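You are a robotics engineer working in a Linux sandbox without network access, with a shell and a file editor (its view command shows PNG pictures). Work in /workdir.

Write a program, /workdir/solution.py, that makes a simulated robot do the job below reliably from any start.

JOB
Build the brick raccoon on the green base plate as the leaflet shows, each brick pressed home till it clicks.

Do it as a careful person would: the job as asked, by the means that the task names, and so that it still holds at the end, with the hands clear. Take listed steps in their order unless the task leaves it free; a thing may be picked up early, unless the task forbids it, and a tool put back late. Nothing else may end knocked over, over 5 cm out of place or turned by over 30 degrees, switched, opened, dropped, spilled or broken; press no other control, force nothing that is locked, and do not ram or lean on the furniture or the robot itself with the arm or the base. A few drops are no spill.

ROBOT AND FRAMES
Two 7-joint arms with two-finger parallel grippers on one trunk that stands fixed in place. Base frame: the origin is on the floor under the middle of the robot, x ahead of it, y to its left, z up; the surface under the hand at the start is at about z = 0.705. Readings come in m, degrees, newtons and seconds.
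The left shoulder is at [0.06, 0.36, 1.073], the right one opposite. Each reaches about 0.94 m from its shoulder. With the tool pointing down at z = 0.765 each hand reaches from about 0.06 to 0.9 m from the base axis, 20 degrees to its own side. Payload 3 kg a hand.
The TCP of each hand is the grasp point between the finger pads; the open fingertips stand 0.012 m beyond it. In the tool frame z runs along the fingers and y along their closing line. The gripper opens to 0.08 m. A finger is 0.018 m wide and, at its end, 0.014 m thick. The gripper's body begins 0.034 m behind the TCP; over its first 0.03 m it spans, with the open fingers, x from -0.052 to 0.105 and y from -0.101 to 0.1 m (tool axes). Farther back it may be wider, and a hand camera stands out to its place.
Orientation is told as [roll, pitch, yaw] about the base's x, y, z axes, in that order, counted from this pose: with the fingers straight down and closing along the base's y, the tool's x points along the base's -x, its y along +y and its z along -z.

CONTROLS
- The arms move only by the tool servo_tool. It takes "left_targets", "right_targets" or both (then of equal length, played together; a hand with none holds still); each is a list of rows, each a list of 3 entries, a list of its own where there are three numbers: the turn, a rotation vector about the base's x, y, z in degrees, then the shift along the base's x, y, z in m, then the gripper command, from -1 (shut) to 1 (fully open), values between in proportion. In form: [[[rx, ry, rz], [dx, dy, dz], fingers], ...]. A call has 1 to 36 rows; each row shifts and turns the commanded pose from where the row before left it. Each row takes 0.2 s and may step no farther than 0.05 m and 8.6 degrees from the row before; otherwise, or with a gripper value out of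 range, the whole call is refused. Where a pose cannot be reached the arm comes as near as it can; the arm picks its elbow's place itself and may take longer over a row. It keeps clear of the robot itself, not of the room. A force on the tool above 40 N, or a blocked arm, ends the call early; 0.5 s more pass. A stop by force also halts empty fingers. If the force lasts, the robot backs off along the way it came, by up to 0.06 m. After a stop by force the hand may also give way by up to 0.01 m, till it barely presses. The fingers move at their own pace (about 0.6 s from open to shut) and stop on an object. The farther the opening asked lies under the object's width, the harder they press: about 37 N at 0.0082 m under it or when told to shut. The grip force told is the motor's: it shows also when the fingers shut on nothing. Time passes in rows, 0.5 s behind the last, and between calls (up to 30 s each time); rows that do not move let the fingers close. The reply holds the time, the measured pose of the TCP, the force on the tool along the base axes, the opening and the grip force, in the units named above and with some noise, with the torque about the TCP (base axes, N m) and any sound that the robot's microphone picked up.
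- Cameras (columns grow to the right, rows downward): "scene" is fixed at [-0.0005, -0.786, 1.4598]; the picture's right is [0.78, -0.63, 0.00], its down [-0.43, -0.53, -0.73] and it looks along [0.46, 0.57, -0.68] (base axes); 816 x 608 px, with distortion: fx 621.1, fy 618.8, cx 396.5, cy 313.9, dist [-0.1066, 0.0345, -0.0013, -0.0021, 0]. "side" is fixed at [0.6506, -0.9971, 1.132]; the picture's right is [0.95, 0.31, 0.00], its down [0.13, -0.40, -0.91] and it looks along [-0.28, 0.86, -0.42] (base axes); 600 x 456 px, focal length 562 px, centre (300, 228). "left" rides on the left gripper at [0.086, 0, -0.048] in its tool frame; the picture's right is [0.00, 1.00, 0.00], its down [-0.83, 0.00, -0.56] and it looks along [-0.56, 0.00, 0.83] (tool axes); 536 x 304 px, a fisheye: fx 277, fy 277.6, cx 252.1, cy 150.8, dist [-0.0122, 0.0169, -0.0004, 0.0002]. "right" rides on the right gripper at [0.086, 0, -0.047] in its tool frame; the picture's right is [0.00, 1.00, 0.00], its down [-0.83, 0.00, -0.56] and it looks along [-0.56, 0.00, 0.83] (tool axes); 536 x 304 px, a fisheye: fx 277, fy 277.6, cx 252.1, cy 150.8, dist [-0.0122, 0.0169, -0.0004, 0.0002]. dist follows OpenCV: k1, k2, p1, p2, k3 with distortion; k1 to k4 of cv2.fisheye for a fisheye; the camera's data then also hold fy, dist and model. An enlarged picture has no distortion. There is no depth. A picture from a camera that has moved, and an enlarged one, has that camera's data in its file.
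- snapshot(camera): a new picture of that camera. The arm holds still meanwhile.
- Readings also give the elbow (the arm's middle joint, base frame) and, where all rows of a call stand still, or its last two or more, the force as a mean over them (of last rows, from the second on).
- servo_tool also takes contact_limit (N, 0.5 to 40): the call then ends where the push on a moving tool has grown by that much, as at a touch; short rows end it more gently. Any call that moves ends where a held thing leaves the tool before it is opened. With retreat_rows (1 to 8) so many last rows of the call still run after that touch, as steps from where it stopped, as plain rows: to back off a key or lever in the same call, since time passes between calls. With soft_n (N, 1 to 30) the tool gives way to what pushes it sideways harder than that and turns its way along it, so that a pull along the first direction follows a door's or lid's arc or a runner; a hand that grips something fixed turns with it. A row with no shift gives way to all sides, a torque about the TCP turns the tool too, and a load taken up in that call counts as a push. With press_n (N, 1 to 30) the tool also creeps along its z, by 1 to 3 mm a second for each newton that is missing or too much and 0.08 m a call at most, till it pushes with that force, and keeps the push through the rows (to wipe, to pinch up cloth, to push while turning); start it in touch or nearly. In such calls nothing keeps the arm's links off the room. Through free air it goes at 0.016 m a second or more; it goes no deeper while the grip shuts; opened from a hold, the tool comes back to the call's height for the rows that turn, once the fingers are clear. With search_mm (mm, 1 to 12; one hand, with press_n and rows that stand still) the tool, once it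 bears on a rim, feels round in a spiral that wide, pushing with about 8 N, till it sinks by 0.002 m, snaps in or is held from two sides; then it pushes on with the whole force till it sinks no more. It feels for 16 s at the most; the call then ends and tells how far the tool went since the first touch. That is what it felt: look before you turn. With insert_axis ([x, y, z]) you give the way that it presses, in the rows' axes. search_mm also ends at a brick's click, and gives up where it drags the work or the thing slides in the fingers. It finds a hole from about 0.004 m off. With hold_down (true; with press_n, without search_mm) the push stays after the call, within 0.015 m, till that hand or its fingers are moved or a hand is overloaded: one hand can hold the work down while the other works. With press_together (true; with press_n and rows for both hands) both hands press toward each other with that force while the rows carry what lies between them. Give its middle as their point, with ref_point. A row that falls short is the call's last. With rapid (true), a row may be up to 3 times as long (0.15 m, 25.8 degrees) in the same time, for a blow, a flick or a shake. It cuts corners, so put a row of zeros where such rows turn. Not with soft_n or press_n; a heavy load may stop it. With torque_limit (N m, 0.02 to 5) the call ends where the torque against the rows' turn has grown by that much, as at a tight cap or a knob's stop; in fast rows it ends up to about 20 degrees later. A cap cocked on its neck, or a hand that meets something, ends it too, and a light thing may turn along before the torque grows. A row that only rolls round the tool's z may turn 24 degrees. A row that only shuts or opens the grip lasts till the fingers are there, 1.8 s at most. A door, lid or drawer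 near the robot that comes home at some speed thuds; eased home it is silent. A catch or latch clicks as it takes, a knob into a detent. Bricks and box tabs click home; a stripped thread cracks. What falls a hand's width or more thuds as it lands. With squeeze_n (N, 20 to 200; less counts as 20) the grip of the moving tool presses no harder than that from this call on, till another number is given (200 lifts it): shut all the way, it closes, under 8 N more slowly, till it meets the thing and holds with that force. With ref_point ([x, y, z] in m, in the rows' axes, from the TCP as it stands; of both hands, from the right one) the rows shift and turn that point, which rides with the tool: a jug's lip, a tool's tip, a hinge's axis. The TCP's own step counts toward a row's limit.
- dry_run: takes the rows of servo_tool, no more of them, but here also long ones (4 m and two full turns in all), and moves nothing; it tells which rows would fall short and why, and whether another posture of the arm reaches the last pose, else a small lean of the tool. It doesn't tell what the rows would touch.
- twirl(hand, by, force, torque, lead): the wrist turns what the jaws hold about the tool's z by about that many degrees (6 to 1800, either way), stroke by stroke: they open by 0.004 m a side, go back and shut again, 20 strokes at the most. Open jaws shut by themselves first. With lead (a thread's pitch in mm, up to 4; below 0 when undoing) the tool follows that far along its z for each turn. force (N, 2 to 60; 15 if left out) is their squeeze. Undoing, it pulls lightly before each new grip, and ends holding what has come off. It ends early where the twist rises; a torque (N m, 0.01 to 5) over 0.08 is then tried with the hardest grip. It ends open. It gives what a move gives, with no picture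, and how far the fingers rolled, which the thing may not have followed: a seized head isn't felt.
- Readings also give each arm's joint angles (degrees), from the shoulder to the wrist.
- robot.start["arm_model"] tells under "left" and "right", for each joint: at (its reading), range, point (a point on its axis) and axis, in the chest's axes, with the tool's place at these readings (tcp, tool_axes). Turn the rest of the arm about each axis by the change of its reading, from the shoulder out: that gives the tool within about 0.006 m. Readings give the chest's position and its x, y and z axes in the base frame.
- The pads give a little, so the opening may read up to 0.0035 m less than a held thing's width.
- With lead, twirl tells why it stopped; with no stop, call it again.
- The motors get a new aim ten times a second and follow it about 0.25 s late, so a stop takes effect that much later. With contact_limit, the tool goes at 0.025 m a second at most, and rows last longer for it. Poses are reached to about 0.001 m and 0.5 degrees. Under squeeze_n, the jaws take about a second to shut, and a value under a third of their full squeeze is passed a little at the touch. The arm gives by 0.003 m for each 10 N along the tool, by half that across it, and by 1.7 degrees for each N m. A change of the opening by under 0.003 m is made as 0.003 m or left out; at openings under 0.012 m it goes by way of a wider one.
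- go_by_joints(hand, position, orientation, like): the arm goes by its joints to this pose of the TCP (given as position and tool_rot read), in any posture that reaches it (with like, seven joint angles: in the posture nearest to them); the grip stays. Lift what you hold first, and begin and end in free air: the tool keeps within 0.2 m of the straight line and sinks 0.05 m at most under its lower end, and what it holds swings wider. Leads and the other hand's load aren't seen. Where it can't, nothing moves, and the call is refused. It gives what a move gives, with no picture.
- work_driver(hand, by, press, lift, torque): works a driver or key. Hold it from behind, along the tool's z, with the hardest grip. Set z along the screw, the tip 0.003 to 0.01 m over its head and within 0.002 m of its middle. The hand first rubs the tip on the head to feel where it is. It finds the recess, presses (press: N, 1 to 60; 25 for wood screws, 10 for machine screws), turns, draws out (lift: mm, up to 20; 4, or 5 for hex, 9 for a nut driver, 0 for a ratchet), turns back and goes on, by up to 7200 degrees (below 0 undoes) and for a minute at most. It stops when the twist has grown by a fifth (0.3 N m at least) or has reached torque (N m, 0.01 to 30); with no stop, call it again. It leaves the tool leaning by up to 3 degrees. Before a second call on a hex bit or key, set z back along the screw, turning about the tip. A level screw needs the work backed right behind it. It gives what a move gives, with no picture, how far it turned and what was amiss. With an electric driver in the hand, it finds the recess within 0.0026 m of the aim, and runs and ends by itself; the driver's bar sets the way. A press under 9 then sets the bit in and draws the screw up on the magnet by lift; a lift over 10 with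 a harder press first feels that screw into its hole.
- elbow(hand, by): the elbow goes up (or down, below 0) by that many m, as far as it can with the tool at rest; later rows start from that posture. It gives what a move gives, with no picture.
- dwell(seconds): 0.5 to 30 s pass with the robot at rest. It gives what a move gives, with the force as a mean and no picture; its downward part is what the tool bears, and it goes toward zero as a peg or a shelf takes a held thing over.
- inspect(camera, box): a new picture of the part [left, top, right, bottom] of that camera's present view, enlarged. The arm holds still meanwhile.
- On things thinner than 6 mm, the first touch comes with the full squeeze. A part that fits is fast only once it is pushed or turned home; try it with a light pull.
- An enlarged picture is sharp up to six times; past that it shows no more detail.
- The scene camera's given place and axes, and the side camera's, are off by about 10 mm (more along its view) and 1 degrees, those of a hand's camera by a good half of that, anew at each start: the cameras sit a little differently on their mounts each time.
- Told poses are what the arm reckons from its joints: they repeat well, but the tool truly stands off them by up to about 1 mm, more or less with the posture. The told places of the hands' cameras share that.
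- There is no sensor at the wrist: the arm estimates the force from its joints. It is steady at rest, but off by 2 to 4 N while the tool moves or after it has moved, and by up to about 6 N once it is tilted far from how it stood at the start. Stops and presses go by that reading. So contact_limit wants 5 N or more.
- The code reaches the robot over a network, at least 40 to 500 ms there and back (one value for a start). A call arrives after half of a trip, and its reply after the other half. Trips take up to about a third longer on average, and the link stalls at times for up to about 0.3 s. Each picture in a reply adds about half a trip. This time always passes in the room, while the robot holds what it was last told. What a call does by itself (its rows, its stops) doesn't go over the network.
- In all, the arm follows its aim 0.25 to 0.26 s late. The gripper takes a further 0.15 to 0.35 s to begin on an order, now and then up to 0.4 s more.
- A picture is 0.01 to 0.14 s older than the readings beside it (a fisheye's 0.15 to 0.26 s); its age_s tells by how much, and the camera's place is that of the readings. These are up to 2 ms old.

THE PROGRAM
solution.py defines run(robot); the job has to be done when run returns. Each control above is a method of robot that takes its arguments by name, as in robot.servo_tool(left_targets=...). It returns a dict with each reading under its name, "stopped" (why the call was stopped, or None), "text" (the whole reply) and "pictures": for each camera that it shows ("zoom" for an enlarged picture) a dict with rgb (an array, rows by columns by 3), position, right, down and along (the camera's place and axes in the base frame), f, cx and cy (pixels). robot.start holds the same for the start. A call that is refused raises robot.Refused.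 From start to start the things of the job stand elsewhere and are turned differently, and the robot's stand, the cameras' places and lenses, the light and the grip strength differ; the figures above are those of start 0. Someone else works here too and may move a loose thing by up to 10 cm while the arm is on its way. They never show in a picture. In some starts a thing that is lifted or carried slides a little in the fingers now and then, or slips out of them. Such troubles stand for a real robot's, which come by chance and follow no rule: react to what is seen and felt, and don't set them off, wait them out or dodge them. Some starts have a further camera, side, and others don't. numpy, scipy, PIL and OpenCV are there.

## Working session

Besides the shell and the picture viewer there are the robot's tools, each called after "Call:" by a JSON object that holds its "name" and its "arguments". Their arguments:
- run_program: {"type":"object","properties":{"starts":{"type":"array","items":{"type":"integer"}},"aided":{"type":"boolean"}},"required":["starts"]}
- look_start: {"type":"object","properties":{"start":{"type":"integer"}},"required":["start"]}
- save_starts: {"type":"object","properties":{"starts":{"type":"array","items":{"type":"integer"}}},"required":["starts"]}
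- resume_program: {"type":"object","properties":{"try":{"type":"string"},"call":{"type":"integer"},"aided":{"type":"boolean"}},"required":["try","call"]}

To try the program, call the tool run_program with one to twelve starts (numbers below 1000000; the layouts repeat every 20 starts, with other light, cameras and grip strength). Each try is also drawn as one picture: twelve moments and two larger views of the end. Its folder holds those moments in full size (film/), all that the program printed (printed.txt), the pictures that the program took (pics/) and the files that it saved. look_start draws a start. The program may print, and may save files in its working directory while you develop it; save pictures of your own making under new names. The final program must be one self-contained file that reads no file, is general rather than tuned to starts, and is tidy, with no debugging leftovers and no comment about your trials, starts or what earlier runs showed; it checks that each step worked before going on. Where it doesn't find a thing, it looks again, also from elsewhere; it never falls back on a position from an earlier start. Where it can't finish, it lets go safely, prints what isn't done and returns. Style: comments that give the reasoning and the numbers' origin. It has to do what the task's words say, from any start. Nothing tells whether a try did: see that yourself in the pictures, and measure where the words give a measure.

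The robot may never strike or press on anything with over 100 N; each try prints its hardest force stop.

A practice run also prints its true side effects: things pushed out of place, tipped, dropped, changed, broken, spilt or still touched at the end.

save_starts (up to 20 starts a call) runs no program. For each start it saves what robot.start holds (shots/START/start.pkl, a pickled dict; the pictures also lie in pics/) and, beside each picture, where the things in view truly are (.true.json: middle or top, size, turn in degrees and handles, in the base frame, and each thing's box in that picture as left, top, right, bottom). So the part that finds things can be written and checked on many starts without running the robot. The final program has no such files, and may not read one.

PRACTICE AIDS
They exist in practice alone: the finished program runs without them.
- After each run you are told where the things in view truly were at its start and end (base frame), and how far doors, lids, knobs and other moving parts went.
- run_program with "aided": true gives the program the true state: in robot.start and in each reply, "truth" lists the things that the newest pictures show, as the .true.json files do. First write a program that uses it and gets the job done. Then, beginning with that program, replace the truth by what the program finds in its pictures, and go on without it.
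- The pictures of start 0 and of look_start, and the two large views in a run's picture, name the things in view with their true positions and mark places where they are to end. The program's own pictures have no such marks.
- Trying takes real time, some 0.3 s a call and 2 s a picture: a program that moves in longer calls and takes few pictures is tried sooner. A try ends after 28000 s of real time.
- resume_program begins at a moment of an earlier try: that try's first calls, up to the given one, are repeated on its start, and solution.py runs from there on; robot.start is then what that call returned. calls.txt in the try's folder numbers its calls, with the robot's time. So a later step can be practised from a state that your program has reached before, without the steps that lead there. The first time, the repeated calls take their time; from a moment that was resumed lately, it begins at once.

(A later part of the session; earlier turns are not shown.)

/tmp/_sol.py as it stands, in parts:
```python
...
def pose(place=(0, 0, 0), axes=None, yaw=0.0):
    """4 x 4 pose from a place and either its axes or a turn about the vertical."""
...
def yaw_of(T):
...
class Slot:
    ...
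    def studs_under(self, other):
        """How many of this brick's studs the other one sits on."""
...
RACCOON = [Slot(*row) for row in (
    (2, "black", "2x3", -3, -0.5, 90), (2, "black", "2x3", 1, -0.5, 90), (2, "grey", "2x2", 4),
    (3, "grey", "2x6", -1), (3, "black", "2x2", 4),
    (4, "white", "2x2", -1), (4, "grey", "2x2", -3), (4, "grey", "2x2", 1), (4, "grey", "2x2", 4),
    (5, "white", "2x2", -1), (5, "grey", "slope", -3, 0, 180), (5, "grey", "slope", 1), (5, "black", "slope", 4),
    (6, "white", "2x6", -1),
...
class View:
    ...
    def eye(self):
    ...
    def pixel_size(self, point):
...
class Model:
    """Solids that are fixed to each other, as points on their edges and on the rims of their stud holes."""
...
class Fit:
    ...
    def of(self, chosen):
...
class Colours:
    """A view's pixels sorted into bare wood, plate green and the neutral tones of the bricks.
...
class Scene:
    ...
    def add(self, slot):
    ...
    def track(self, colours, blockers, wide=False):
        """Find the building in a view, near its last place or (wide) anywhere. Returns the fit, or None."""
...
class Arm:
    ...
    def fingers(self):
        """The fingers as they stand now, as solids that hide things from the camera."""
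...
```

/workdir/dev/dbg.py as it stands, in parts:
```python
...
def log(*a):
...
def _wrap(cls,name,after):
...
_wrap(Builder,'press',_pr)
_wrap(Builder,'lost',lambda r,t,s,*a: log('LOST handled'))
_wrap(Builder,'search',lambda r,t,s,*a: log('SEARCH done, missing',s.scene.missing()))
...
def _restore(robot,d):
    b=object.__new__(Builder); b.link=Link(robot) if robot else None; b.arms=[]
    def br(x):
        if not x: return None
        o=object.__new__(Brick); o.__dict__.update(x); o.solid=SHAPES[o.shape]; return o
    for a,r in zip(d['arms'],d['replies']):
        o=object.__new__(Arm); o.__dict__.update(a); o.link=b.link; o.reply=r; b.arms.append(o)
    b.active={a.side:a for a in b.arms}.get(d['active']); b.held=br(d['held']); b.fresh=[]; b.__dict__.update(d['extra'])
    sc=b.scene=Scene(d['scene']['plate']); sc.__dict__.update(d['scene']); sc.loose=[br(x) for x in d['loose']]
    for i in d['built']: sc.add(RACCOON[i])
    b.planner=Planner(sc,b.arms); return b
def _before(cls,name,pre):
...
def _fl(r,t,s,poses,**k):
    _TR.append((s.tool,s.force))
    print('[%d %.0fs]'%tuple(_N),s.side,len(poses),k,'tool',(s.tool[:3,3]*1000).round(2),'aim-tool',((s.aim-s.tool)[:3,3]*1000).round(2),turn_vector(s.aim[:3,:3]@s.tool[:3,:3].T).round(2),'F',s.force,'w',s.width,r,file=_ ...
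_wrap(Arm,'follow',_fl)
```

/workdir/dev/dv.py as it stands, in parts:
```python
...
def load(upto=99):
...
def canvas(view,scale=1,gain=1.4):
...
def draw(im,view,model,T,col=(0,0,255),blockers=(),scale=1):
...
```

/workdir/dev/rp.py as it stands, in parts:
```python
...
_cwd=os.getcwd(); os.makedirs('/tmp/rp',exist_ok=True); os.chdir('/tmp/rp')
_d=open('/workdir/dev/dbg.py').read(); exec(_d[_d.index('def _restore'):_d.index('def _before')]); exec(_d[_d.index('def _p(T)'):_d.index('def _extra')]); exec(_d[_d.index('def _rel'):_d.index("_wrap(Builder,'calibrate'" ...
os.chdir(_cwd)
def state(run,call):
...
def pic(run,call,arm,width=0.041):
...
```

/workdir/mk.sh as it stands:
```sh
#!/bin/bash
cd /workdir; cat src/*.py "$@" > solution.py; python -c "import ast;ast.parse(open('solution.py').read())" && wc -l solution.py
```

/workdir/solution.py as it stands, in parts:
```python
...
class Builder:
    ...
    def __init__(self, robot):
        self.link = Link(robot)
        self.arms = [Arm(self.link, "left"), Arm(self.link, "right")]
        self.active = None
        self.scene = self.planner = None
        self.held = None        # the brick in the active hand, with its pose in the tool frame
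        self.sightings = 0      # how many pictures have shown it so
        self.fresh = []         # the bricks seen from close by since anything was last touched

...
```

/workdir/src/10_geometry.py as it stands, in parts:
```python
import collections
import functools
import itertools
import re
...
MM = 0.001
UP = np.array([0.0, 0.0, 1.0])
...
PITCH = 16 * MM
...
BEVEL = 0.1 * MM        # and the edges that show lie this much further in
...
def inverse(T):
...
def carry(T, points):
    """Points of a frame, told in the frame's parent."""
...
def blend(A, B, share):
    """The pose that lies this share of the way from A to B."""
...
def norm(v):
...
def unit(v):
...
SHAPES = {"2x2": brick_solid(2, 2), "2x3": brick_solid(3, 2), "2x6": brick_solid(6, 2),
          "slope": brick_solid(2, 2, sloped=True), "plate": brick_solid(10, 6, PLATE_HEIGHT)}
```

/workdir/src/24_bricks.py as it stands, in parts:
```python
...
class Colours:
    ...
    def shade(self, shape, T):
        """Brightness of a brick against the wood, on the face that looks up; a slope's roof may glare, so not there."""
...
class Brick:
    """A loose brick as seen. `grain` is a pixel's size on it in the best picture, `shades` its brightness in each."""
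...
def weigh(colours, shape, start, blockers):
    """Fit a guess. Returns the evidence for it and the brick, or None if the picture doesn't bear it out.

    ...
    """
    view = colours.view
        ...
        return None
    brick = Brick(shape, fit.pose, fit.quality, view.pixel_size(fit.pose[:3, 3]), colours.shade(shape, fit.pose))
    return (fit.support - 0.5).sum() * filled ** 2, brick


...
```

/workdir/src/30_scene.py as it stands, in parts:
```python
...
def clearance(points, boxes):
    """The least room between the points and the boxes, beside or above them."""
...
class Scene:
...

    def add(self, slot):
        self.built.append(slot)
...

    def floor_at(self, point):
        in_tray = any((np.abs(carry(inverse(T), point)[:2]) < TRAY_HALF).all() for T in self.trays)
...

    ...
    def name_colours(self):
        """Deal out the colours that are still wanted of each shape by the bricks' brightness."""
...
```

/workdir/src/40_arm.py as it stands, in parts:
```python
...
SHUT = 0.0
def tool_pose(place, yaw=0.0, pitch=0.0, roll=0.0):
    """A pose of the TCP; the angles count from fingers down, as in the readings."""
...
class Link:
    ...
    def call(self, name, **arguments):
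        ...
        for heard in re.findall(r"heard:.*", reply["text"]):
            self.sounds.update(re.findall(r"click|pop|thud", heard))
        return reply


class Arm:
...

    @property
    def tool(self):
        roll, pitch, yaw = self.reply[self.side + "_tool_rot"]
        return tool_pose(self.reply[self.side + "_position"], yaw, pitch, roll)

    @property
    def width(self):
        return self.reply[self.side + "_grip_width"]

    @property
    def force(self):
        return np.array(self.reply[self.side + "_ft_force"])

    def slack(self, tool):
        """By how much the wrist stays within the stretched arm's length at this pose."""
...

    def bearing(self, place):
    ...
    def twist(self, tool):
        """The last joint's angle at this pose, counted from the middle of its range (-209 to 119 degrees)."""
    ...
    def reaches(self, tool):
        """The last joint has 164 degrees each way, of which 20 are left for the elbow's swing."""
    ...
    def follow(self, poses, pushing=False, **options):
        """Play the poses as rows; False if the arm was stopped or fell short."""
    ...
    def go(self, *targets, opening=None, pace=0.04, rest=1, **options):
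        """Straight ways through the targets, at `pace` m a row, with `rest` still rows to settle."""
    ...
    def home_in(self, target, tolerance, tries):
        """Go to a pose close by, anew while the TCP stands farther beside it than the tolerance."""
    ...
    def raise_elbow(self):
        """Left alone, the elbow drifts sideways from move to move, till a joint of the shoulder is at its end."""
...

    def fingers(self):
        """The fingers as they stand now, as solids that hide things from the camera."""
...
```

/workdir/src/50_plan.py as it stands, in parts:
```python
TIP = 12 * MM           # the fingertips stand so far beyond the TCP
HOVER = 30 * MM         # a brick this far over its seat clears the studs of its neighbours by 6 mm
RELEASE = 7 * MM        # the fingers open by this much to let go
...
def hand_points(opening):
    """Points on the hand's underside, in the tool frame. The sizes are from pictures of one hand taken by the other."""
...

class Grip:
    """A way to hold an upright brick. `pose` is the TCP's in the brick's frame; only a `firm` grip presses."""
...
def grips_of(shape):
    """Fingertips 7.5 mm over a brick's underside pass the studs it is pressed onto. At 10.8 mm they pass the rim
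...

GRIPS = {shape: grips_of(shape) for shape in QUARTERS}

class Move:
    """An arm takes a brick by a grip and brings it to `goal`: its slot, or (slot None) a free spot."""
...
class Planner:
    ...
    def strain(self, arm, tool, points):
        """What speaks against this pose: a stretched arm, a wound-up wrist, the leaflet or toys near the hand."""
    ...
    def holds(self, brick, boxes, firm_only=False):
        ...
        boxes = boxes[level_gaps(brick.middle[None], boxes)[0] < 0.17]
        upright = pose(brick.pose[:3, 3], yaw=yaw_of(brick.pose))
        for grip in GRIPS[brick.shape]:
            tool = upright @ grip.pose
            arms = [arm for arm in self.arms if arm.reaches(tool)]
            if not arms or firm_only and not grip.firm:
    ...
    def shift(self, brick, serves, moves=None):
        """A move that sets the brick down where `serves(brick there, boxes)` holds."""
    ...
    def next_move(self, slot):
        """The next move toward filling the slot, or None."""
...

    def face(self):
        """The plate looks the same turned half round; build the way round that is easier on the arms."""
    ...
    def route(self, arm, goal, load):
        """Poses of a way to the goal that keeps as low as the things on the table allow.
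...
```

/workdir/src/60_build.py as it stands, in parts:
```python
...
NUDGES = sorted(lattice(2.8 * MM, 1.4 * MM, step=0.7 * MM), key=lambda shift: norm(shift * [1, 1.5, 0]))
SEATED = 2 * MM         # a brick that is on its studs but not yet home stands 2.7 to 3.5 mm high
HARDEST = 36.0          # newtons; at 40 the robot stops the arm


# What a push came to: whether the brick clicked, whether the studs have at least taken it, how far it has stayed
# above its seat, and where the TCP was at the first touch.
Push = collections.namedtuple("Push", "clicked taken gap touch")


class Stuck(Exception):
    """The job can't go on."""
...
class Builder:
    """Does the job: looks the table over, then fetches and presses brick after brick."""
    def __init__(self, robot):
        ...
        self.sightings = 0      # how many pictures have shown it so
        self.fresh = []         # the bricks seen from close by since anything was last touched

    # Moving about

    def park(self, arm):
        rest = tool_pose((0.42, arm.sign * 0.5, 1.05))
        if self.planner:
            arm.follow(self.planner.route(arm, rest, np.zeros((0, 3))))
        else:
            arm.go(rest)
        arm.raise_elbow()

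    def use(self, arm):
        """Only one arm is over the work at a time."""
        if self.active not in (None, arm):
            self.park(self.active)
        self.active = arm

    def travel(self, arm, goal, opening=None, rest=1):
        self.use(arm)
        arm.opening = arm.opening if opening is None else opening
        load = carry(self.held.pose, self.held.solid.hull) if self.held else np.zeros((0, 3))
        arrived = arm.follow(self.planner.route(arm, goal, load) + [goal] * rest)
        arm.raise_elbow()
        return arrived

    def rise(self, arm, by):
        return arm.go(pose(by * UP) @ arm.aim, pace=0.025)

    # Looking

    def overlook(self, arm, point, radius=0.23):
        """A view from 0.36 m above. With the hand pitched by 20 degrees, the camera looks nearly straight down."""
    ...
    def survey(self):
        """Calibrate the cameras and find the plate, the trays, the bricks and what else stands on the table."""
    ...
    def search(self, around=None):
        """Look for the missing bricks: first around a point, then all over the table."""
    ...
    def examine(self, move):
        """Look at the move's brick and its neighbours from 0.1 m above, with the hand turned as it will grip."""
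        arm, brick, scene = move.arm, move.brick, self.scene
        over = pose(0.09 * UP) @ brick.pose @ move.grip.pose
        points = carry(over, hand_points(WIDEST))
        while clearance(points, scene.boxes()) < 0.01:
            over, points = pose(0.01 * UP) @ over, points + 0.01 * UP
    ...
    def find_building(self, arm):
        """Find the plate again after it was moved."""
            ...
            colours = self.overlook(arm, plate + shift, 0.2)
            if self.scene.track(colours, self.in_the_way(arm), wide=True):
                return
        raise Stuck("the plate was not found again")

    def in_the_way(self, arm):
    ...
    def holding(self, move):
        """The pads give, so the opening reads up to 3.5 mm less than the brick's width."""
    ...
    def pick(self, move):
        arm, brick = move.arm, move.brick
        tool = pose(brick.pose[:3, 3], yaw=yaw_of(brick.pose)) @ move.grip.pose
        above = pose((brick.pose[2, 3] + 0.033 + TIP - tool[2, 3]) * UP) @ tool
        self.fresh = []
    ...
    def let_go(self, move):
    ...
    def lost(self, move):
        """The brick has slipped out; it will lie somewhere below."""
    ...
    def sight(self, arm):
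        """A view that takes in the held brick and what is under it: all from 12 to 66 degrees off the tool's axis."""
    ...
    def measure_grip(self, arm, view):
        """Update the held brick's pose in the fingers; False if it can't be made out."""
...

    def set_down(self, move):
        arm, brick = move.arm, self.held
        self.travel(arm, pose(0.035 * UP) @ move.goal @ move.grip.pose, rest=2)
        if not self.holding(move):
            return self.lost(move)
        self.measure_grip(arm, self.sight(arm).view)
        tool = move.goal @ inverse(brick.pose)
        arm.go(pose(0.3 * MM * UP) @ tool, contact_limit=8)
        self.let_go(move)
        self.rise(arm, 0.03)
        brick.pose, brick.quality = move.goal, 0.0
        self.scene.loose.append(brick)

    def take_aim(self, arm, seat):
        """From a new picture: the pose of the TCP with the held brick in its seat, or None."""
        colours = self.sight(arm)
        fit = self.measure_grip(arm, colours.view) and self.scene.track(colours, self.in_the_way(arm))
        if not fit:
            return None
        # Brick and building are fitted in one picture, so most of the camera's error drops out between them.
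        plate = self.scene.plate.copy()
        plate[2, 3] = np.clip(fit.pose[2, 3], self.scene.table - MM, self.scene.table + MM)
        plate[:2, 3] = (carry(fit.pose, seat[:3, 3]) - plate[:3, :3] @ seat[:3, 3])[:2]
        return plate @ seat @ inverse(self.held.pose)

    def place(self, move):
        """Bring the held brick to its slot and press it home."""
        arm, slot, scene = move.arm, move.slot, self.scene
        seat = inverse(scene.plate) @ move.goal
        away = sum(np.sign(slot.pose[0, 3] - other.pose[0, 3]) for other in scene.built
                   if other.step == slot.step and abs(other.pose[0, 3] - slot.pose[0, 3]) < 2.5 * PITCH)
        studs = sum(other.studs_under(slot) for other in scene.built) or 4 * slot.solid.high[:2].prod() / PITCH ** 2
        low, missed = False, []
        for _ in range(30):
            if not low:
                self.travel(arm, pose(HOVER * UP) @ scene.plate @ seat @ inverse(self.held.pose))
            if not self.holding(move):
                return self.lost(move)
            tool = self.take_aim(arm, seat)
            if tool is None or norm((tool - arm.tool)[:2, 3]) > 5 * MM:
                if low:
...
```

```bash
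cd /workdir && sed -n '/FILL step 6/,/FILL step 7: black 2x2 at stud -3/p' runs/020_start4/log.txt | cut -c1-330; cd dev && python - <<'E'
from rp import *
ims=[]
run='020_start4'
for c,extra in ((335,13),(351,14),(456,18),(278,10)):
    b=state(run,c-3); b.scene.add(RACCOON[extra])
    side=[l for l in open('../runs/%s/verbose.txt'%run) if l.startswith('[%d '%(c-1))][0].split()[2]
    arm=b.arms[side=='right']; v=pic(run,c,arm,0.039)
    f=b.scene.track(Colours(v),arm.fingers()); print(c,f and f.quality)
    ims.append(draw(canvas(v),v,b.scene.model,f.pose if f else b.scene.plate,blockers=arm.fingers()))
cv2.imwrite('../view/a.png',np.vstack([np.hstack(ims[:2]),np.hstack(ims[2:])]))
E
```

```text
[315 577s] == FILL step 6: white 2x6 at stud -1
[315 577s] PLAN step 6: white 2x6 at stud -1 -> ('left', 'white', '2x6', '(0.7068 0.2260 0.7104 y90.6)', 'grip', [0.0, 0.0, 19.5], 'open 41', 'cost 0.1', 'slot') cpu 0.0
[318 587s]   notice [('white', '2x6', 0.94, 1.25)] patches 0 missing 0 cpu 2.4
[318 587s] PLAN step 6: white 2x6 at stud -1 -> ('left', 'white', '2x6', '(0.7065 0.2260 0.7106 y90.5)', 'grip', [0.0, 0.0, 19.5], 'open 41', 'cost 0.1', 'slot') cpu 0.0
[321 595s]   pick True w 0.0307
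[323 598s]   held q 0.87 [0.12 0.47 0.69] mm rot [-0.01 -0.28 -0.02] cpu 0.2
[323 598s]   track {} ('q 0.76', '(0.6695 -0.0333 0.7054 y-90.2)', 'tilt', [0.08, 0.03], 'last 0.00') cpu 0.6
[325 601s]   held q 0.85 [ 0.01 -0.04  0.12] mm rot [-0.03 -0.02 -0.03] cpu 0.2
[325 601s]   track {} ('q 0.77', '(0.6696 -0.0334 0.7054 y-90.2)', 'tilt', [0.06, 0.04], 'last 0.00') cpu 0.6
[332 610s]   PRESS True 2x6 (0.1 0.4 5.4|-1 -0 -0) (0.0 0.4 5.5|-1 -0 -0) (0.1 -0.1 5.4|-0 0 0) (-0.4 0.4 3.5|-2 1 6) (-0.4 0.3 3.4|-1 1 9) (-0.5 0.3 3.1|-3 1 13) (-0.5 0.3 3.1|-1 -0 -0)
[335 612s]   track {} ('q 0.58', '(0.6702 -0.0339 0.7057 y-89.9)', 'tilt', [0.1, -0.22], 'last 0.22') cpu 0.7
[335 612s] == FILL step 7: grey 2x2 at stud -1
[335 612s] PLAN step 7: grey 2x2 at stud -1 -> ('left', 'grey', '2x2', '(0.5732 0.3874 0.7100 y53.7)', 'grip', [0.0, 0.0, 19.5], 'open 41', 'cost 0.3', 'slot') cpu 0.0
[337 619s]   notice [('grey', '2x2', 0.78, 0.85)] patches 1 missing 0 cpu 3.0
[337 619s] PLAN step 7: grey 2x2 at stud -1 -> ('left', 'grey', '2x2', '(0.5731 0.3873 0.7101 y54.3)', 'grip', [0.0, 0.0, 19.5], 'open 41', 'cost 0.1', 'slot') cpu 0.0
[340 628s]   pick True w 0.0309
[342 633s]   held q 0.87 [-1.32  0.49 -0.42] mm rot [0.01 0.01 0.11] cpu 0.2
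[342 633s]   track {} ('q 0.68', '(0.6702 -0.0339 0.7053 y-89.9)', 'tilt', [0.02, -0.01], 'last 0.25') cpu 0.7
[344 636s]   held q 0.85 [ 0.16  0.05 -0.17] mm rot [0.06 0.55 0.04] cpu 0.2
[344 636s]   track {} ('q 0.68', '(0.6699 -0.0336 0.7054 y-89.9)', 'tilt', [0.01, -0.02], 'last 0.31') cpu 0.7
[348 642s]   PRESS True 2x2 (-0.3 0.1 6.7|1 -1 2) (-0.3 0.1 6.3|0 -1 4) (-0.3 -0.1 3.4|1 -2 7) (-0.4 -0.1 3.4|1 -2 2)
[351 644s]   track {} ('q 0.61', '(0.6699 -0.0333 0.7059 y-90.0)', 'tilt', [0.58, -0.11], 'last 0.26') cpu 0.8
[351 644s] == FILL step 7: black 2x2 at stud -3
335 0.581638680038646
351 0.6119706601519712
456 0.6449558255329968
278 0.7892672366727452
```

View /workdir/view/a.png

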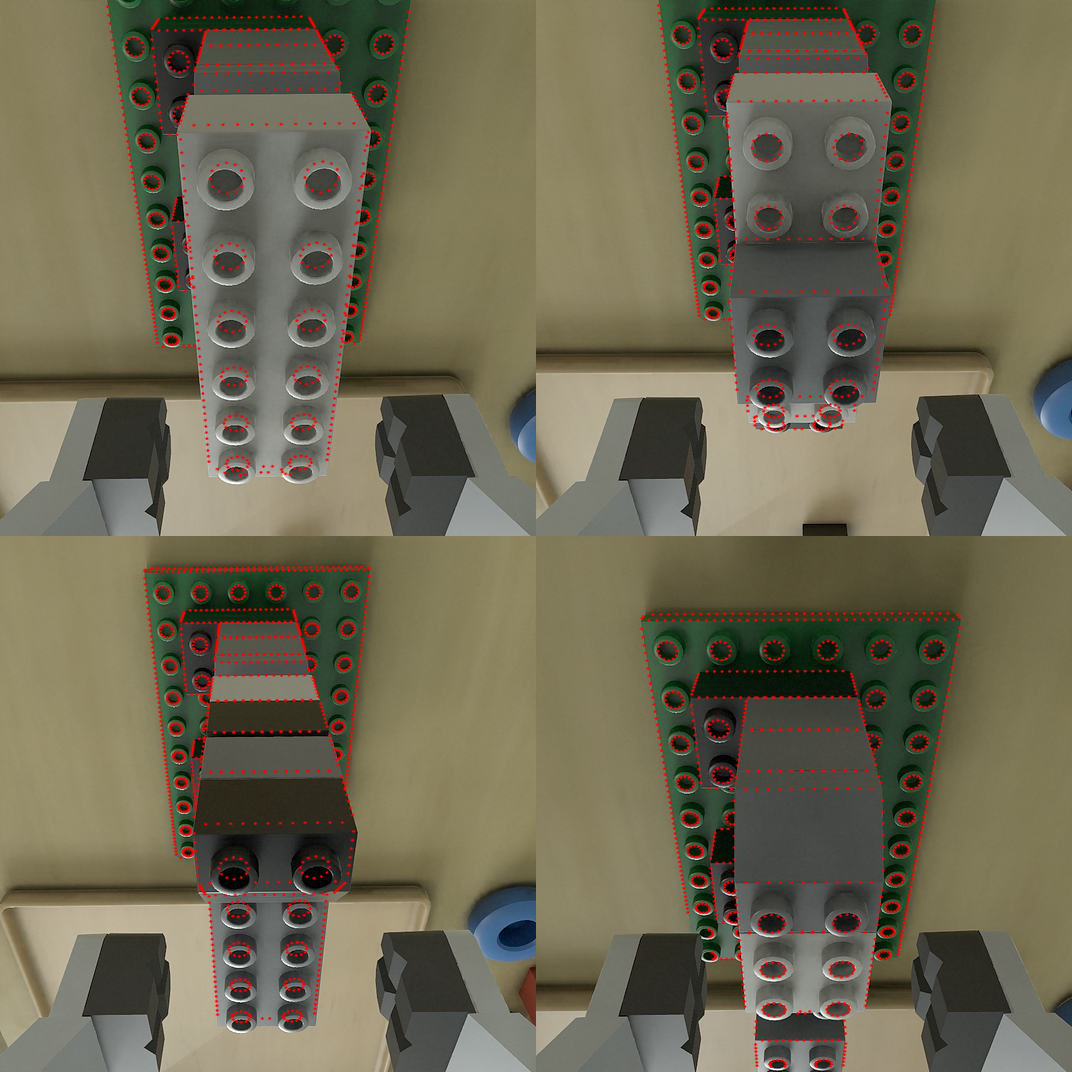

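```bash
cd /workdir && cp -r src /tmp/src_021 && python - <<'E'
import re
def sub(path,a,b,count=1):
    t=open(path).read(); assert a in t,(path,a[:60]); open(path,'w').write(t.replace(a,b,count))
def between(path,a,b,new):
    t=open(path).read(); i=t.index(a); j=t.index(b,i) if b else len(t); open(path,'w').write(t[:i]+new+t[j:])

# ---- arm
A='src/40_arm.py'
sub(A,'''            self.sounds.update(re.findall(r"click|pop|thud", heard))
        return reply
''','''            self.sounds.update(re.findall(r"click|pop", heard))
        return reply

    @property
    def joined(self):
        """How many bricks are home, going by ear: each clicks as it gets there and pops if it comes loose."""
        return self.sounds["click"] - self.sounds["pop"]
''')
sub(A,'''    def fingers(self):''','''    @property
    def wound_up(self):
        """Whether the first and third joint have swung half round against each other, near to their ends."""
        return abs(self.reply[self.side + "_joint angles"][2]) > 90

    def unwind(self):
        """Take the posture with the upper arm untwisted, at the pose where the tool is now."""
        joints = list(self.reply[self.side + "_joint angles"])
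        like = [self.sign * self.bearing(self.tool[:3, 3]) * -1, -25, 0, joints[3], 0, 55, joints[6]]
        self.reply = self.link.call("go_by_joints", hand=self.side, like=like, position=self.reply[self.side + "_position"],
                                    orientation=self.reply[self.side + "_tool_rot"])
        self.aim = self.tool

    def fingers(self):''')

# ---- bricks lie exactly level once found
sub('src/24_bricks.py','''    brick = Brick(shape, fit.pose, fit.quality, view.pixel_size(fit.pose[:3, 3]), colours.shade(shape, fit.pose))''',
'''    level = pose(fit.pose[:3, 3], yaw=yaw_of(fit.pose))
    brick = Brick(shape, level, fit.quality, view.pixel_size(level[:3, 3]), colours.shade(shape, level))''')
E
grep -n "go_by_joints" -r dev/*.py | head; python - <<'E'
import pickle
d=pickle.load(open('/workdir/shots/0/start.pkl','rb')); print(d.keys())
E
grep -h " elbow " runs/021_start108/log.txt | cut -c1-140 | head -20
```

```text
dict_keys(['stopped', 'text', 'time', 'left_position', 'left_tool_rot', 'left_ft_force', 'left_wrist_torque', 'left_grip_width', 'left_grasp_force', 'left_joint angles', 'left_elbow', 'right_position', 'right_tool_rot', 'right_ft_force', 'right_wrist_torque', 'right_grip_width', 'right_grasp_force', 'right_joint angles', 'right_elbow', 'chest position', 'chest axes', 'pictures', 'arm_model'])
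[7 16s]    elbow {'hand': 'left', 'by': 0.2} [13, 22, 20, 123, -17, 47, -14] [0.5034, 0.0769, 0.8535] left hand out of reach, approached as 
[22 44s]    elbow {'hand': 'left', 'by': 0.2} [-8, -27, -12, 149, -6, 58, -15] [0.4199, 0.4991, 1.0502] left hand out of reach, approached a
[30 62s]    elbow {'hand': 'right', 'by': 0.2} [19, 22, 18, 133, -4, 14, -26] [0.4826, -0.0038, 0.8355] right hand out of reach, approached 
[82 181s]    elbow {'hand': 'right', 'by': 0.2} [-7, -27, -13, 149, -7, 58, -15] [0.4202, -0.5006, 1.0486] right hand out of reach, approach
[88 202s]    elbow {'hand': 'left', 'by': 0.2} [4, 18, -27, 143, 23, 21, 12] [0.4749, 0.5655, 0.8142] left hand out of reach, approached as 
[138 296s]    elbow {'hand': 'right', 'by': 0.2} [20, 36, 16, 116, -19, 29, -53] [0.5268, -0.0008, 0.7801] right hand out of reach, approach
[176 381s]    elbow {'hand': 'left', 'by': 0.2} [-1, 17, -21, 143, 18, 20, 17] [0.4738, 0.5653, 0.8145] left hand out of reach, approached a
[240 508s]    elbow {'hand': 'right', 'by': 0.2} [59, 35, -16, 109, 16, 36, 19] [0.5094, 0.0766, 0.8179] right hand out of reach, approached
[256 532s]    elbow {'hand': 'right', 'by': 0.2} [5, -29, -25, 148, -14, 59, -9] [0.4206, -0.5001, 1.0503] right hand out of reach, approach
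[263 550s]    elbow {'hand': 'left', 'by': 0.2} [0, 23, 27, 134, -23, 26, -29] [0.5022, 0.1091, 0.8183] left hand out of reach, approached a
[282 594s]    elbow {'hand': 'right', 'by': 0.2} [65, 30, -18, 136, 32, 17, -121] [0.4239, -0.0429, 0.7542] right hand out of reach, approac
[288 606s]    elbow {'hand': 'right', 'by': 0.2} [0, -29, -21, 149, -11, 58, -11] [0.4201, -0.499, 1.0499] right hand out of reach, approach
[290 612s]    elbow {'hand': 'left', 'by': 0.2} [22, 27, 23, 127, -22, 29, -67] [0.4257, -0.0423, 0.8133] left hand out of reach, approached
[293 617s]    elbow {'hand': 'left', 'by': 0.2} [39, 34, 6, 125, -10, 20, -74] [0.4239, -0.0436, 0.7494] left hand out of reach, approached 
[312 648s]    elbow {'hand': 'left', 'by': 0.2} [16, 17, -16, 140, 12, 22, 30] [0.5392, 0.3824, 0.8194] left hand out of reach, approached a
[403 814s]    elbow {'hand': 'left', 'by': 0.2} [-119, -21, 159, 159, 91, 7, -21] [0.3286, 0.2621, 0.7496] left hand out of reach, approache
[407 822s]    elbow {'hand': 'left', 'by': 0.2} [-111, -25, 154, 148, 50, 13, -20] [0.4014, 0.139, 0.7595] left hand out of reach, approache
[413 830s]    elbow {'hand': 'left', 'by': 0.2} [-97, -16, 137, 150, 35, 20, -9] [0.4112, 0.1374, 0.8144] left hand out of reach, approached
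[416 835s]    elbow {'hand': 'left', 'by': 0.2} [-114, -27, 156, 145, 51, 13, -22] [0.411, 0.1372, 0.7492] left hand out of reach, approache
[420 843s]    elbow {'hand': 'left', 'by': 0.2} [-112, -24, 147, 124, 22, 35, -57] [0.5204, 0.0455, 0.8567] left hand out of reach, approach
```

```bash
cd /workdir && cat > dev/ed.py <<'E'
def sub(path,a,b,count=1):
    t=open(path).read(); assert a in t,(path,a[:60]); open(path,'w').write(t.replace(a,b,count))
def between(path,a,b,new):
    t=open(path).read(); i=t.index(a); j=t.index(b,i) if b else len(t); open(path,'w').write(t[:i]+new+t[j:])
A='/workdir/src/40_arm.py'; P='/workdir/src/50_plan.py'; B='/workdir/src/60_build.py'; S='/workdir/src/30_scene.py'; D='/workdir/dev/dbg.py'
E
cd dev && python - <<'E'
from ed import *
between(A,'    def unwind(self):','    def fingers(self):','''    def unwind(self):
        """Take the plain posture of the resting place, with the upper arm and the forearm untwisted."""
        self.reply = self.link.call("go_by_joints", hand=self.side, position=self.reply[self.side + "_position"],
                                    orientation=self.reply[self.side + "_tool_rot"], like=[-21, -27, 0, 149, 0, 58, -21])
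        self.aim = self.tool

''')

between(P,'class Grip:','GRIPS = {','''# A way to hold a brick: the TCP's pose in the brick's frame. Only a firm grip is fit to press with.
Grip = collections.namedtuple("Grip", "pose width cost firm")


def upright_grips(shape):
    """Fingertips 7.5 mm over a brick's underside pass the studs it is pressed onto. At 10.8 mm they pass the rim
    beside a brick in a tray, at 15.8 mm beside one on the table. A slope's low lip takes them at 2.5 mm."""
    grips = []
    for quarter in range(4):
        along, across = SHAPES[shape].high[[quarter % 2, 1 - quarter % 2]]
        lipped = shape == "slope" and quarter % 2
        offsets = np.arange(-int(along / (6 * MM)), int(along / (6 * MM)) + 1) * 5 * MM
        for tips, offset in itertools.product([2.5 * MM] if lipped else [7.5 * MM, 10.8 * MM, 15.8 * MM], offsets):
            T = pose(yaw=90 * quarter) @ tool_pose((offset, 0, tips + TIP))
            on_roof = shape == "slope" and not lipped and T[0, 3] > (12 * MM - tips) * 1.3 + 5 * MM
            if across < 0.03 and not on_roof:
                cost = abs(tips - 7.5 * MM) / (3 * MM) + abs(offset) / (8 * MM)
                grips.append(Grip(T, round(2 * (across + BEVEL), 4), cost, offset == 0 and 7 * MM < tips < 11 * MM))
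    return sorted(grips, key=lambda grip: grip.cost)


''')
sub(P,'GRIPS = {shape: grips_of(shape)','GRIPS = {shape: upright_grips(shape)')
sub(P,'''        upright = pose(brick.pose[:3, 3], yaw=yaw_of(brick.pose))
        for grip in GRIPS[brick.shape]:
            tool = upright @ grip.pose
''','''        for grip in GRIPS[brick.shape]:
            tool = brick.pose @ grip.pose
''')
sub(P,'''    def face(self):''','''    def thumb(self, slot, offset, active):
        """The arm and the pose in which its shut fingertips stand on a built brick's studs, or None."""
        studs = self.scene.plate @ slot.pose @ pose(slot.solid.studs.mean(0) + [offset, 0, 0])
        boxes, choices = self.scene.boxes(), []
        for quarter, arm in itertools.product(range(4), self.arms):
            tool = studs @ tool_pose((0, 0, TIP), 90 * quarter)
            points = carry(tool, hand_points(SHUT))
            if arm.reaches(tool) and clearance(points + 3 * MM * UP, boxes) > 2.5 * MM:
                turning = abs(arm.twist(tool) - arm.twist(arm.tool)) / 180
                choices.append((self.strain(arm, tool, points) + turning + 2 * (arm is not active), arm, tool))
        return min(choices, key=lambda choice: choice[0])[1:] if choices else None

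    def face(self):''')

between(B,'SEATED = 2','class Stuck','''SEATED = 2 * MM         # a brick that is on its studs but not yet home stands 2.7 to 3.5 mm high
HARDEST = 33.0          # newtons; at 40 the robot stops the arm, and a little before that the pads start to slide


# What a push came to: whether the brick clicked, whether the studs have at least taken it, and where the TCP was
# at the first touch.
Push = collections.namedtuple("Push", "clicked taken touch")


''')
sub(B,'''        self.fresh = []         # the bricks seen from close by since anything was last touched
''','''        self.fresh = []         # the bricks seen from close by since anything was last touched
        self.hanging = False    # whether the last picture showed the building lifted by the held brick
''')
between(B,'    def park(self, arm):','    def rise(self','''    def park(self, arm):
        rest = tool_pose((0.42, arm.sign * 0.5, 1.05))
        if self.planner:
            arm.follow(self.planner.route(arm, rest, self.load()))
        else:
            arm.go(rest)
        if arm.wound_up:
            arm.unwind()
        arm.raise_elbow()

    def load(self):
        """Points of the held brick in the tool frame."""
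        return carry(self.held.pose, self.held.solid.hull) if self.held else np.zeros((0, 3))

    def travel(self, arm, goal, opening=None, rest=1):
        """Go to a pose over all that is in the way. Only one arm is over the work at a time."""
        if self.active not in (None, arm):
            self.park(self.active)
        self.active = arm
        arm.opening = arm.opening if opening is None else opening
        arrived = arm.follow(self.planner.route(arm, goal, self.load()) + [goal] * rest)
        if not arrived and arm.wound_up:
            self.park(arm)
            arrived = arm.follow(self.planner.route(arm, goal, self.load()) + [goal] * rest)
        arm.raise_elbow()
        return arrived

''')
sub(B,'''        arm, brick, scene = move.arm, move.brick, self.scene
        over =''','''        arm, brick, scene = move.arm, move.brick, self.scene
        if arm.wound_up and arm is self.active:
            self.park(arm)
        over =''')
sub(B,'''            if self.scene.track(colours, self.in_the_way(arm), wide=True):
                return
''','''            fit = self.scene.track(colours, self.in_the_way(arm)) or self.scene.track(colours, self.in_the_way(arm), wide=True)
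            if fit:
                return fit
''')
sub(B,'''        tool = pose(brick.pose[:3, 3], yaw=yaw_of(brick.pose)) @ move.grip.pose
''','''        tool = brick.pose @ move.grip.pose
''')
between(B,'    def set_down(self, move):',None,'''    def set_down(self, move):
        """Put the held brick on the move's free spot."""
        arm, brick = move.arm, self.held
        self.travel(arm, pose(0.035 * UP) @ move.goal @ inverse(brick.pose), rest=2)
        if self.holding(move):
            self.measure_grip(arm, self.sight(arm).view)
            arm.go(pose(0.3 * MM * UP) @ move.goal @ inverse(brick.pose), contact_limit=8)
        if not self.holding(move):
            return self.lost(move)
        self.let_go(move)
        self.rise(arm, 0.03)
        brick.pose, brick.quality = move.goal, 0.0
        self.scene.loose.append(brick)

    def put_aside(self, move):
        """Put the held brick down wherever it can be taken anew."""
        arm, brick = move.arm, self.held
        over = Brick(brick.shape, arm.tool @ brick.pose, 1, 0, 0)
        held = Move(arm, over, move.grip._replace(pose=inverse(brick.pose)), move.opening, 0)
        detour = self.planner.shift(over, self.planner.stays_handy, [held])
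        if detour is None:
            raise Stuck("no free spot to put a brick down on")
        self.set_down(detour)

    # Building

    def take_aim(self, arm, seat, colours):
        """From a picture: the pose of the TCP with the held brick in its seat, or None if the building isn't there."""
        scene = self.scene
        fit = scene.track(colours, self.in_the_way(arm))
        if not fit:
            return None
        self.hanging = fit.pose[2, 3] > scene.table + 2.3 * MM
        # Brick and building are fitted in one picture, so most of the camera's error drops out between them.
        plate = scene.plate.copy()
        plate[2, 3] = scene.table if self.hanging else np.clip(fit.pose[2, 3], scene.table - MM, scene.table + MM)
        plate[:2, 3] = (carry(fit.pose, seat[:3, 3]) - plate[:3, :3] @ seat[:3, 3])[:2]
        return plate @ seat @ inverse(self.held.pose)

    def fit_to_press(self, move, tool):
        """Whether the brick still sits well in the fingers, and they will stay clear of the studs below."""
        grip = inverse(self.held.pose)
        room = clearance(carry(tool, hand_points(move.grip.width + RELEASE)), self.scene.boxes())
        return room > 0.8 * MM and 4 * MM < grip[2, 3] - TIP < 12.5 * MM and norm(grip[:2, 3]) < 6 * MM and -grip[2, 2] > 0.993

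    def place(self, move):
        """Bring the held brick to its slot and press it home. False if it has to be fetched anew."""
        arm, slot, scene = move.arm, move.slot, self.scene
        seat = inverse(scene.plate) @ move.goal
        away = sum(np.sign(slot.pose[0, 3] - other.pose[0, 3]) for other in scene.built
                   if other.step == slot.step and abs(other.pose[0, 3] - slot.pose[0, 3]) < 2.5 * PITCH)
        studs = sum(other.studs_under(slot) for other in scene.built) or 4 * slot.solid.high[:2].prod() / PITCH ** 2
        low, missed, unclear = False, [], 0
        for _ in range(30):
            if not low:
                self.travel(arm, pose(HOVER * UP) @ scene.plate @ seat @ inverse(self.held.pose))
            if not self.holding(move):
                self.lost(move)
                return False
            colours = self.sight(arm)
            unclear = 0 if self.measure_grip(arm, colours.view) else unclear + 1
            tool = self.take_aim(arm, seat, colours)
            hanging = bool(missed) and self.hanging
            if not hanging and (tool is None or norm((tool - arm.tool)[:2, 3]) > 5 * MM):
                if low:
                    self.rise(arm, HOVER)
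                elif tool is None:
                    self.find_building(arm)
                low = False
                continue
            if not hanging and (unclear > 1 or not self.fit_to_press(move, tool)):
                self.put_aside(move)
                return False
            # On the way down the brick keeps 1.2 mm off a neighbour, so as not to land on its edge.
            beside = pose(1.2 * MM * away * scene.plate[:3, 0]) @ tool
            if not low:
                low = arm.go(pose((HOVER - 3 * MM) * UP) @ beside, pose(7 * MM * UP) @ beside, contact_limit=8)
                continue
            if hanging:
                # The studs had taken the brick after all, so it goes straight down from here.
                push = self.press(arm, pose(np.append(arm.tool[:2, 3], tool[2, 3]), arm.tool[:3, :3]))._replace(taken=True)
            else:
                tool = blend(tool, beside, 0.15)
                nudge = next((shift for shift in NUDGES if all(norm(shift - miss) > 0.45 * MM for miss in missed)), NUDGES[0])
                arm.home_in(pose(5.5 * MM * UP) @ tool @ pose(nudge), 0.3 * MM, 4)
                # Each stud takes about 2.5 N to go in.
                push = self.press(arm, tool @ pose(nudge), 11 + 3.2 * studs + 2 * len(missed))
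            if push.taken and self.finish(move, push.clicked):
                return True
            missed.append(carry(inverse(tool), push.touch) * [1, 1, 0])
            arm.go(pose(7 * MM * UP) @ beside)
        raise Stuck(f"could not seat {slot}")

    def press(self, arm, tool, enough=HARDEST):
        """Push toward the pose that the tool has with the brick home, a few newtons more each call, and ease off.

        It ends at the click, or at `enough` newtons if the brick has not given way by then.
        """
        # Under load the arm gives away from its shoulder too, the more the lower it works.
        inward = unit((arm.shoulder - tool[:3, 3]) * [1, 1, 0]) * 0.7 * (arm.shoulder[2] - tool[2, 3])
        idle, clicks, touch = arm.force[2], self.link.sounds["click"], None

        def push(depth):
            load = max(0.0, depth + (arm.tool - tool)[2, 3] - 4 * MM)
            going = arm.go(pose(load * inward - depth * UP) @ tool, pushing=True, pace=3 * MM)
            gap = (arm.tool - tool)[2, 3]
            # A click while the brick is still high comes from a joint farther down.
            return going, gap, self.link.sounds["click"] > clicks and gap < SEATED

        depth = 0.0
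        while True:
            going, gap, clicked = push(depth)
            force = arm.force[2]
            if touch is None and force - idle > 4:
                touch = arm.tool[:3, 3]
            sunk = 0.0 if touch is None else touch[2] - arm.tool[2, 3]
            taken = gap < SEATED or gap < 3.8 * MM and sunk > 0.45 * MM
            if clicked or not going or not -SEATED < gap < 5.5 * MM or force > HARDEST or force - idle > enough and not taken:
                break
            depth += (2.2 if force < 26 else 1.2) * MM      # the arm is a spring of about 2 N a millimetre
        if not clicked and gap < 5.5 * MM:
            _, gap, clicked = push(max(0.0, -gap))      # it may yet give way, and the hand must not pull it up then
        arm.go(arm.tool, pushing=True, pace=6 * MM)
        return Push(clicked, taken or gap < SEATED, arm.tool[:3, 3] if touch is None else touch)

    def thumb(self, slot):
        """Push on a brick's studs with the shut fingertips till it clicks; a long one goes in easier end by end."""
        for offset in (0, -1.5, 1.5, -2, 2, 0) if slot.shape == "2x6" else (0,):
            choice = self.planner.thumb(slot, offset * PITCH, self.active)
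            if choice and self.travel(choice[0], pose(8 * MM * UP) @ choice[1], SHUT, rest=3):
                joined = self.link.joined
                self.press(*choice)
                self.rise(choice[0], 0.012)
                if self.link.joined > joined:
                    return True
        return False

    def shows_home(self, fit):
        """Whether a fit bears the newest brick out. At home over half of its edges match, 3 mm higher under a third."""
        return fit is not None and fit.of(fit.part == len(self.scene.built)) > 0.4

    def finish(self, move, clicked):
        """Let go of a brick that the studs have taken and see it home. If that fails, take hold of it again."""
        arm, brick, scene = move.arm, self.held, self.scene
        grip = inverse(scene.plate) @ arm.tool
        self.let_go(move)
        self.rise(arm, 0.03)
        scene.add(move.slot)
        for _ in range(2):
            home = self.shows_home(scene.track(self.sight(self.active), self.active.fingers()))
            if home and clicked:
                return True
            clicked = self.thumb(move.slot) or clicked
        if home or clicked and self.shows_home(self.find_building(self.active)):
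            return True
        if clicked:
            raise Stuck(f"{move.slot} clicked but is not seen in its place")
        scene.take_back()
        self.travel(arm, pose(0.03 * UP) @ scene.plate @ grip, move.grip.width + RELEASE)
        arm.go(scene.plate @ move.slot.pose @ pose(4 * MM * UP) @ inverse(move.slot.pose) @ inverse(scene.plate)
               @ move.goal @ move.grip.pose, contact_limit=9)
        arm.go(arm.aim, opening=SHUT)
        brick.pose = inverse(move.grip.pose)
        self.held, self.sightings = brick, 0
        return False

    def firm_up(self):
        """A joint has come loose: push on each brick that is free from above, newest first, till all have clicked."""
        for slot in self.scene.built[::-1]:
            if self.link.joined < len(self.scene.built):
                self.thumb(slot)

    def fill(self, slot):
        searches = 0
        for _ in range(24):
            move = self.planner.next_move(slot)
            if move is None:
                searches += 1
                if searches > 2:
                    raise Stuck(f"no brick within reach for {slot}")
                self.search()
            elif move.brick not in self.fresh:
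                self.examine(move)
            elif self.pick(move):
                self.move = move
                if not move.slot:
                    self.set_down(move)
                elif self.place(move):
                    return
        raise Stuck(f"too many tries for {slot}")

    def build(self):
        unheard = 0
        for slot in RACCOON[len(self.scene.built):]:
            self.fill(slot)
            if len(self.scene.built) - self.link.joined > (0 if slot is RACCOON[-1] else unheard):
                self.firm_up()
            unheard = len(self.scene.built) - self.link.joined
        if unheard > 0:
            raise Stuck("a joint has not clicked")

    def withdraw(self):
        """Let go of what is still held, without a fall, and take the hands away from the work."""
        arm = self.active
        if self.held and self.hanging:
            arm.go(pose(-8 * MM * UP) @ arm.aim, contact_limit=6)
        elif self.held:
            with contextlib.suppress(Stuck):
                self.put_aside(self.move)
        if self.held:
            arm.go(pose(np.append(arm.aim[:2, 3], self.scene.table), arm.aim[:3, :3]), contact_limit=6)
            self.let_go(self.move)
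            self.rise(arm, 0.03)
        self.park(arm)


def run(robot):
    builder = Builder(robot)
    try:
        builder.survey()
        builder.build()
        print("The raccoon is built; all its bricks have clicked.")
    except (Stuck, robot.Refused) as reason:
        built = builder.scene.built if builder.scene else []
        print(f"Not finished: {reason}.", *(f"Not built: {slot}." for slot in RACCOON if slot not in built), sep="\\n")
    with contextlib.suppress(Stuck, robot.Refused):
        builder.withdraw()
''')
sub('/workdir/src/10_geometry.py','import collections\n','import collections\nimport contextlib\n')
between(S,'    def add(self, slot):','    def floor_at','''    def count_built(self, count):
        """Take the leaflet's first so many bricks as built."""
        self.built = RACCOON[:count]
        self.model = Model([(SHAPES["plate"], np.eye(4))] + [(slot.solid, slot.pose) for slot in self.built])
        self.name_colours()

''')
sub(B,'scene.add(move.slot)','scene.count_built(len(scene.built) + 1)')
sub(B,'scene.take_back()','scene.count_built(len(scene.built) - 1)')
E
```

```text
(no output)
```

```bash
cd /workdir/dev && python - <<'E'
from ed import *
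sub(B,'''    def finish(self, move, clicked):''','''    def finish(self, move, seat, clicked):''')
sub(B,'self.finish(move, push.clicked)','self.finish(move, seat, push.clicked)')
sub(B,'''        grip = inverse(scene.plate) @ arm.tool
''','')
between(B,'        self.travel(arm, pose(0.03 * UP) @ scene.plate @ grip','        arm.go(arm.aim, opening=SHUT)\n        brick.pose = inverse','''        tool = pose(4 * MM * UP) @ scene.plate @ seat @ move.grip.pose
        self.travel(arm, pose(0.03 * UP) @ tool, move.grip.width + RELEASE)
        arm.go(tool, contact_limit=9)
''')
sub(B,'''                self.move = move
''','')
sub(B,'''        self.held, self.sightings = brick, 0
        return True''','''        self.move, self.held, self.sightings = move, brick, 0
        return True''')
sub(B,'''        self.held = None        # the brick in the active hand, with its pose in the tool frame
''','''        self.move = None        # the move under way
        self.held = None        # its brick while that is in the hand, with its pose in the tool frame
''')
sub(B,'''rest=1)
        self.held = None
''','''rest=1)
        self.held, self.hanging = None, False
''')
sub(D,"    for i in d['built']: sc.add(RACCOON[i])\n","    sc.count_built(len(d['built'])); b.move=None; b.hanging=False\n    if b.link: b.link.sounds['click']=len(d['built'])\n")
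sub(D,"r,file=_VLOG","r,'J',s.link.joined,file=_VLOG")
sub(D,"_wrap(Builder,'lost'","""_wrap(Builder,'thumb',lambda r,t,s,slot: log('  THUMB',slot,r))
_wrap(Builder,'finish',lambda r,t,s,*a: log('  finish',r,'joined',s.link.joined,'built',len(s.scene.built),'' if r and s.link.joined==len(s.scene.built) else 'DOUBT'))
_wrap(Builder,'firm_up',lambda r,t,s,*a: log('FIRM done',s.link.joined,len(s.scene.built)))
_wrap(Builder,'put_aside',lambda r,t,s,*a: log('REGRIP put aside'))
_wrap(Builder,'take_aim',lambda r,t,s,*a: s.hanging and log('  HANGING'))
_wrap(Builder,'lost'""")
sub('/workdir/dev/sum.py',"|DOUBT'","|DOUBT|THUMB|HANGING|go_by'")
E
cd .. && ./mk.sh dev/dbg.py && python -m pyflakes solution.py 2>/dev/null | head; cat > /tmp/exp1.py <<'E'
# test: thumb pressing from an engaged state, unwinding
def experiment(b):
    global HARDEST
    arm=b.arms[0]; log('wound',arm.wound_up,arm.reply['left_joint angles'])
    act=b.active; b.park(act); b.active=arm; b.park(arm); log('wound',arm.wound_up,arm.reply['left_joint angles'])
    old=Builder.press
    def weak(s,arm,tool,enough=33.0):
        global HARDEST
        HARDEST=(9.0 if s.held.shape!='2x6' else 16.0) if s.held else 33.0
        r=old(s,arm,tool,enough); HARDEST=33.0
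        return r._replace(taken=True) if s.held else r
    Builder.press=weak
    b.build(); b.withdraw()
E
python dev/res.py 021_start108 432 /tmp/exp1.py; grep -n "FILL" runs/021_start108/log.txt | tail -4
```

```text
1836 solution.py
225:[398 797s] == FILL step 7: black 2x2 at stud +1
246:[432 858s] == FILL step 8: grey 2x6 at stud -1
259:[455 895s] == FILL step 9: black slope at stud -3
281:[488 957s] == FILL step 9: black slope at stud +1
```

Call:
{"name": "resume_program", "arguments": {"try": "021_start108", "call": 432}}

```text
start 108: the program ran to its end; ended at 1045 s after 104 calls; force stops 0; side effects: none; picture: runs/022_start108/film.png
truly, at the start (base frame, m): green base plate middle [0.511, 0.062, 0.71], turned -76.0 degrees; black two-by-three brick middle [0.54, -0.203, 0.722], turned -91.0 degrees; black two-by-three brick middle [0.403, -0.137, 0.722], turned 178.0 degrees; grey two-by-two brick middle [0.479, 0.321, 0.722], turned 87.0 degrees; grey two-by-six brick middle [0.383, 0.001, 0.717], turned 60.0 degrees; black two-by-two brick middle [0.336, 0.267, 0.717], turned -151.0 degrees; grey two-by-two brick middle [0.474, 0.565, 0.717], turned 56.0 degrees; white two-by-two brick middle [0.426, -0.352, 0.722], turned -23.0 degrees; grey two-by-two brick middle [0.547, -0.064, 0.717], turned 64.0 degrees; grey two-by-two brick middle [0.399, -0.475, 0.717], turned -121.0 degrees; grey two-by-two sloped brick middle [0.478, 0.249, 0.722], turned -157.0 degrees; white two-by-two brick middle [0.358, 0.1, 0.717], turned 121.0 degrees; grey two-by-two sloped brick middle [0.335, -0.193, 0.717], turned -86.0 degrees; black two-by-two sloped brick middle [0.473, -0.259, 0.722], turned 94.0 degrees; white two-by-six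 brick middle [0.541, 0.291, 0.722], turned -89.0 degrees; black two-by-two brick middle [0.542, -0.274, 0.722], turned 90.0 degrees
truly, at the end (base frame, m): green base plate middle [0.52, 0.062, 0.71], turned -76.0 degrees; black two-by-three brick middle [0.5, 0.107, 0.723], turned -166.0 degrees; black two-by-three brick middle [0.516, 0.045, 0.723], turned -166.0 degrees; grey two-by-two brick middle [0.536, 0.0, 0.723], turned 104.0 degrees; grey two-by-six brick middle [0.516, 0.078, 0.742], turned 104.0 degrees; black two-by-two brick middle [0.524, 0.047, 0.819], turned 104.0 degrees; grey two-by-two brick middle [0.508, 0.109, 0.761], turned -76.0 degrees; white two-by-two brick middle [0.516, 0.078, 0.781], turned -76.0 degrees; grey two-by-two brick middle [0.516, 0.078, 0.819], turned 14.0 degrees; grey two-by-two brick middle [0.536, 0.0, 0.762], turned -76.0 degrees; grey two-by-two sloped brick middle [0.508, 0.109, 0.781], turned 104.0 degrees; white two-by-two brick middle [0.516, 0.078, 0.761], turned 104.0 degrees; grey two-by-two sloped brick middle [0.524, 0.047, 0.781], turned -76.0 degrees; black two-by-two sloped brick middle [0.525, 0.047, 0.858], turned 104.0 degrees; white two-by-six brick middle [0.516, 0.078, 0.8], turned -76.0 degrees; black two-by-two brick middle [0.536, 0.0, 0.742], turned -166.0 degrees
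```

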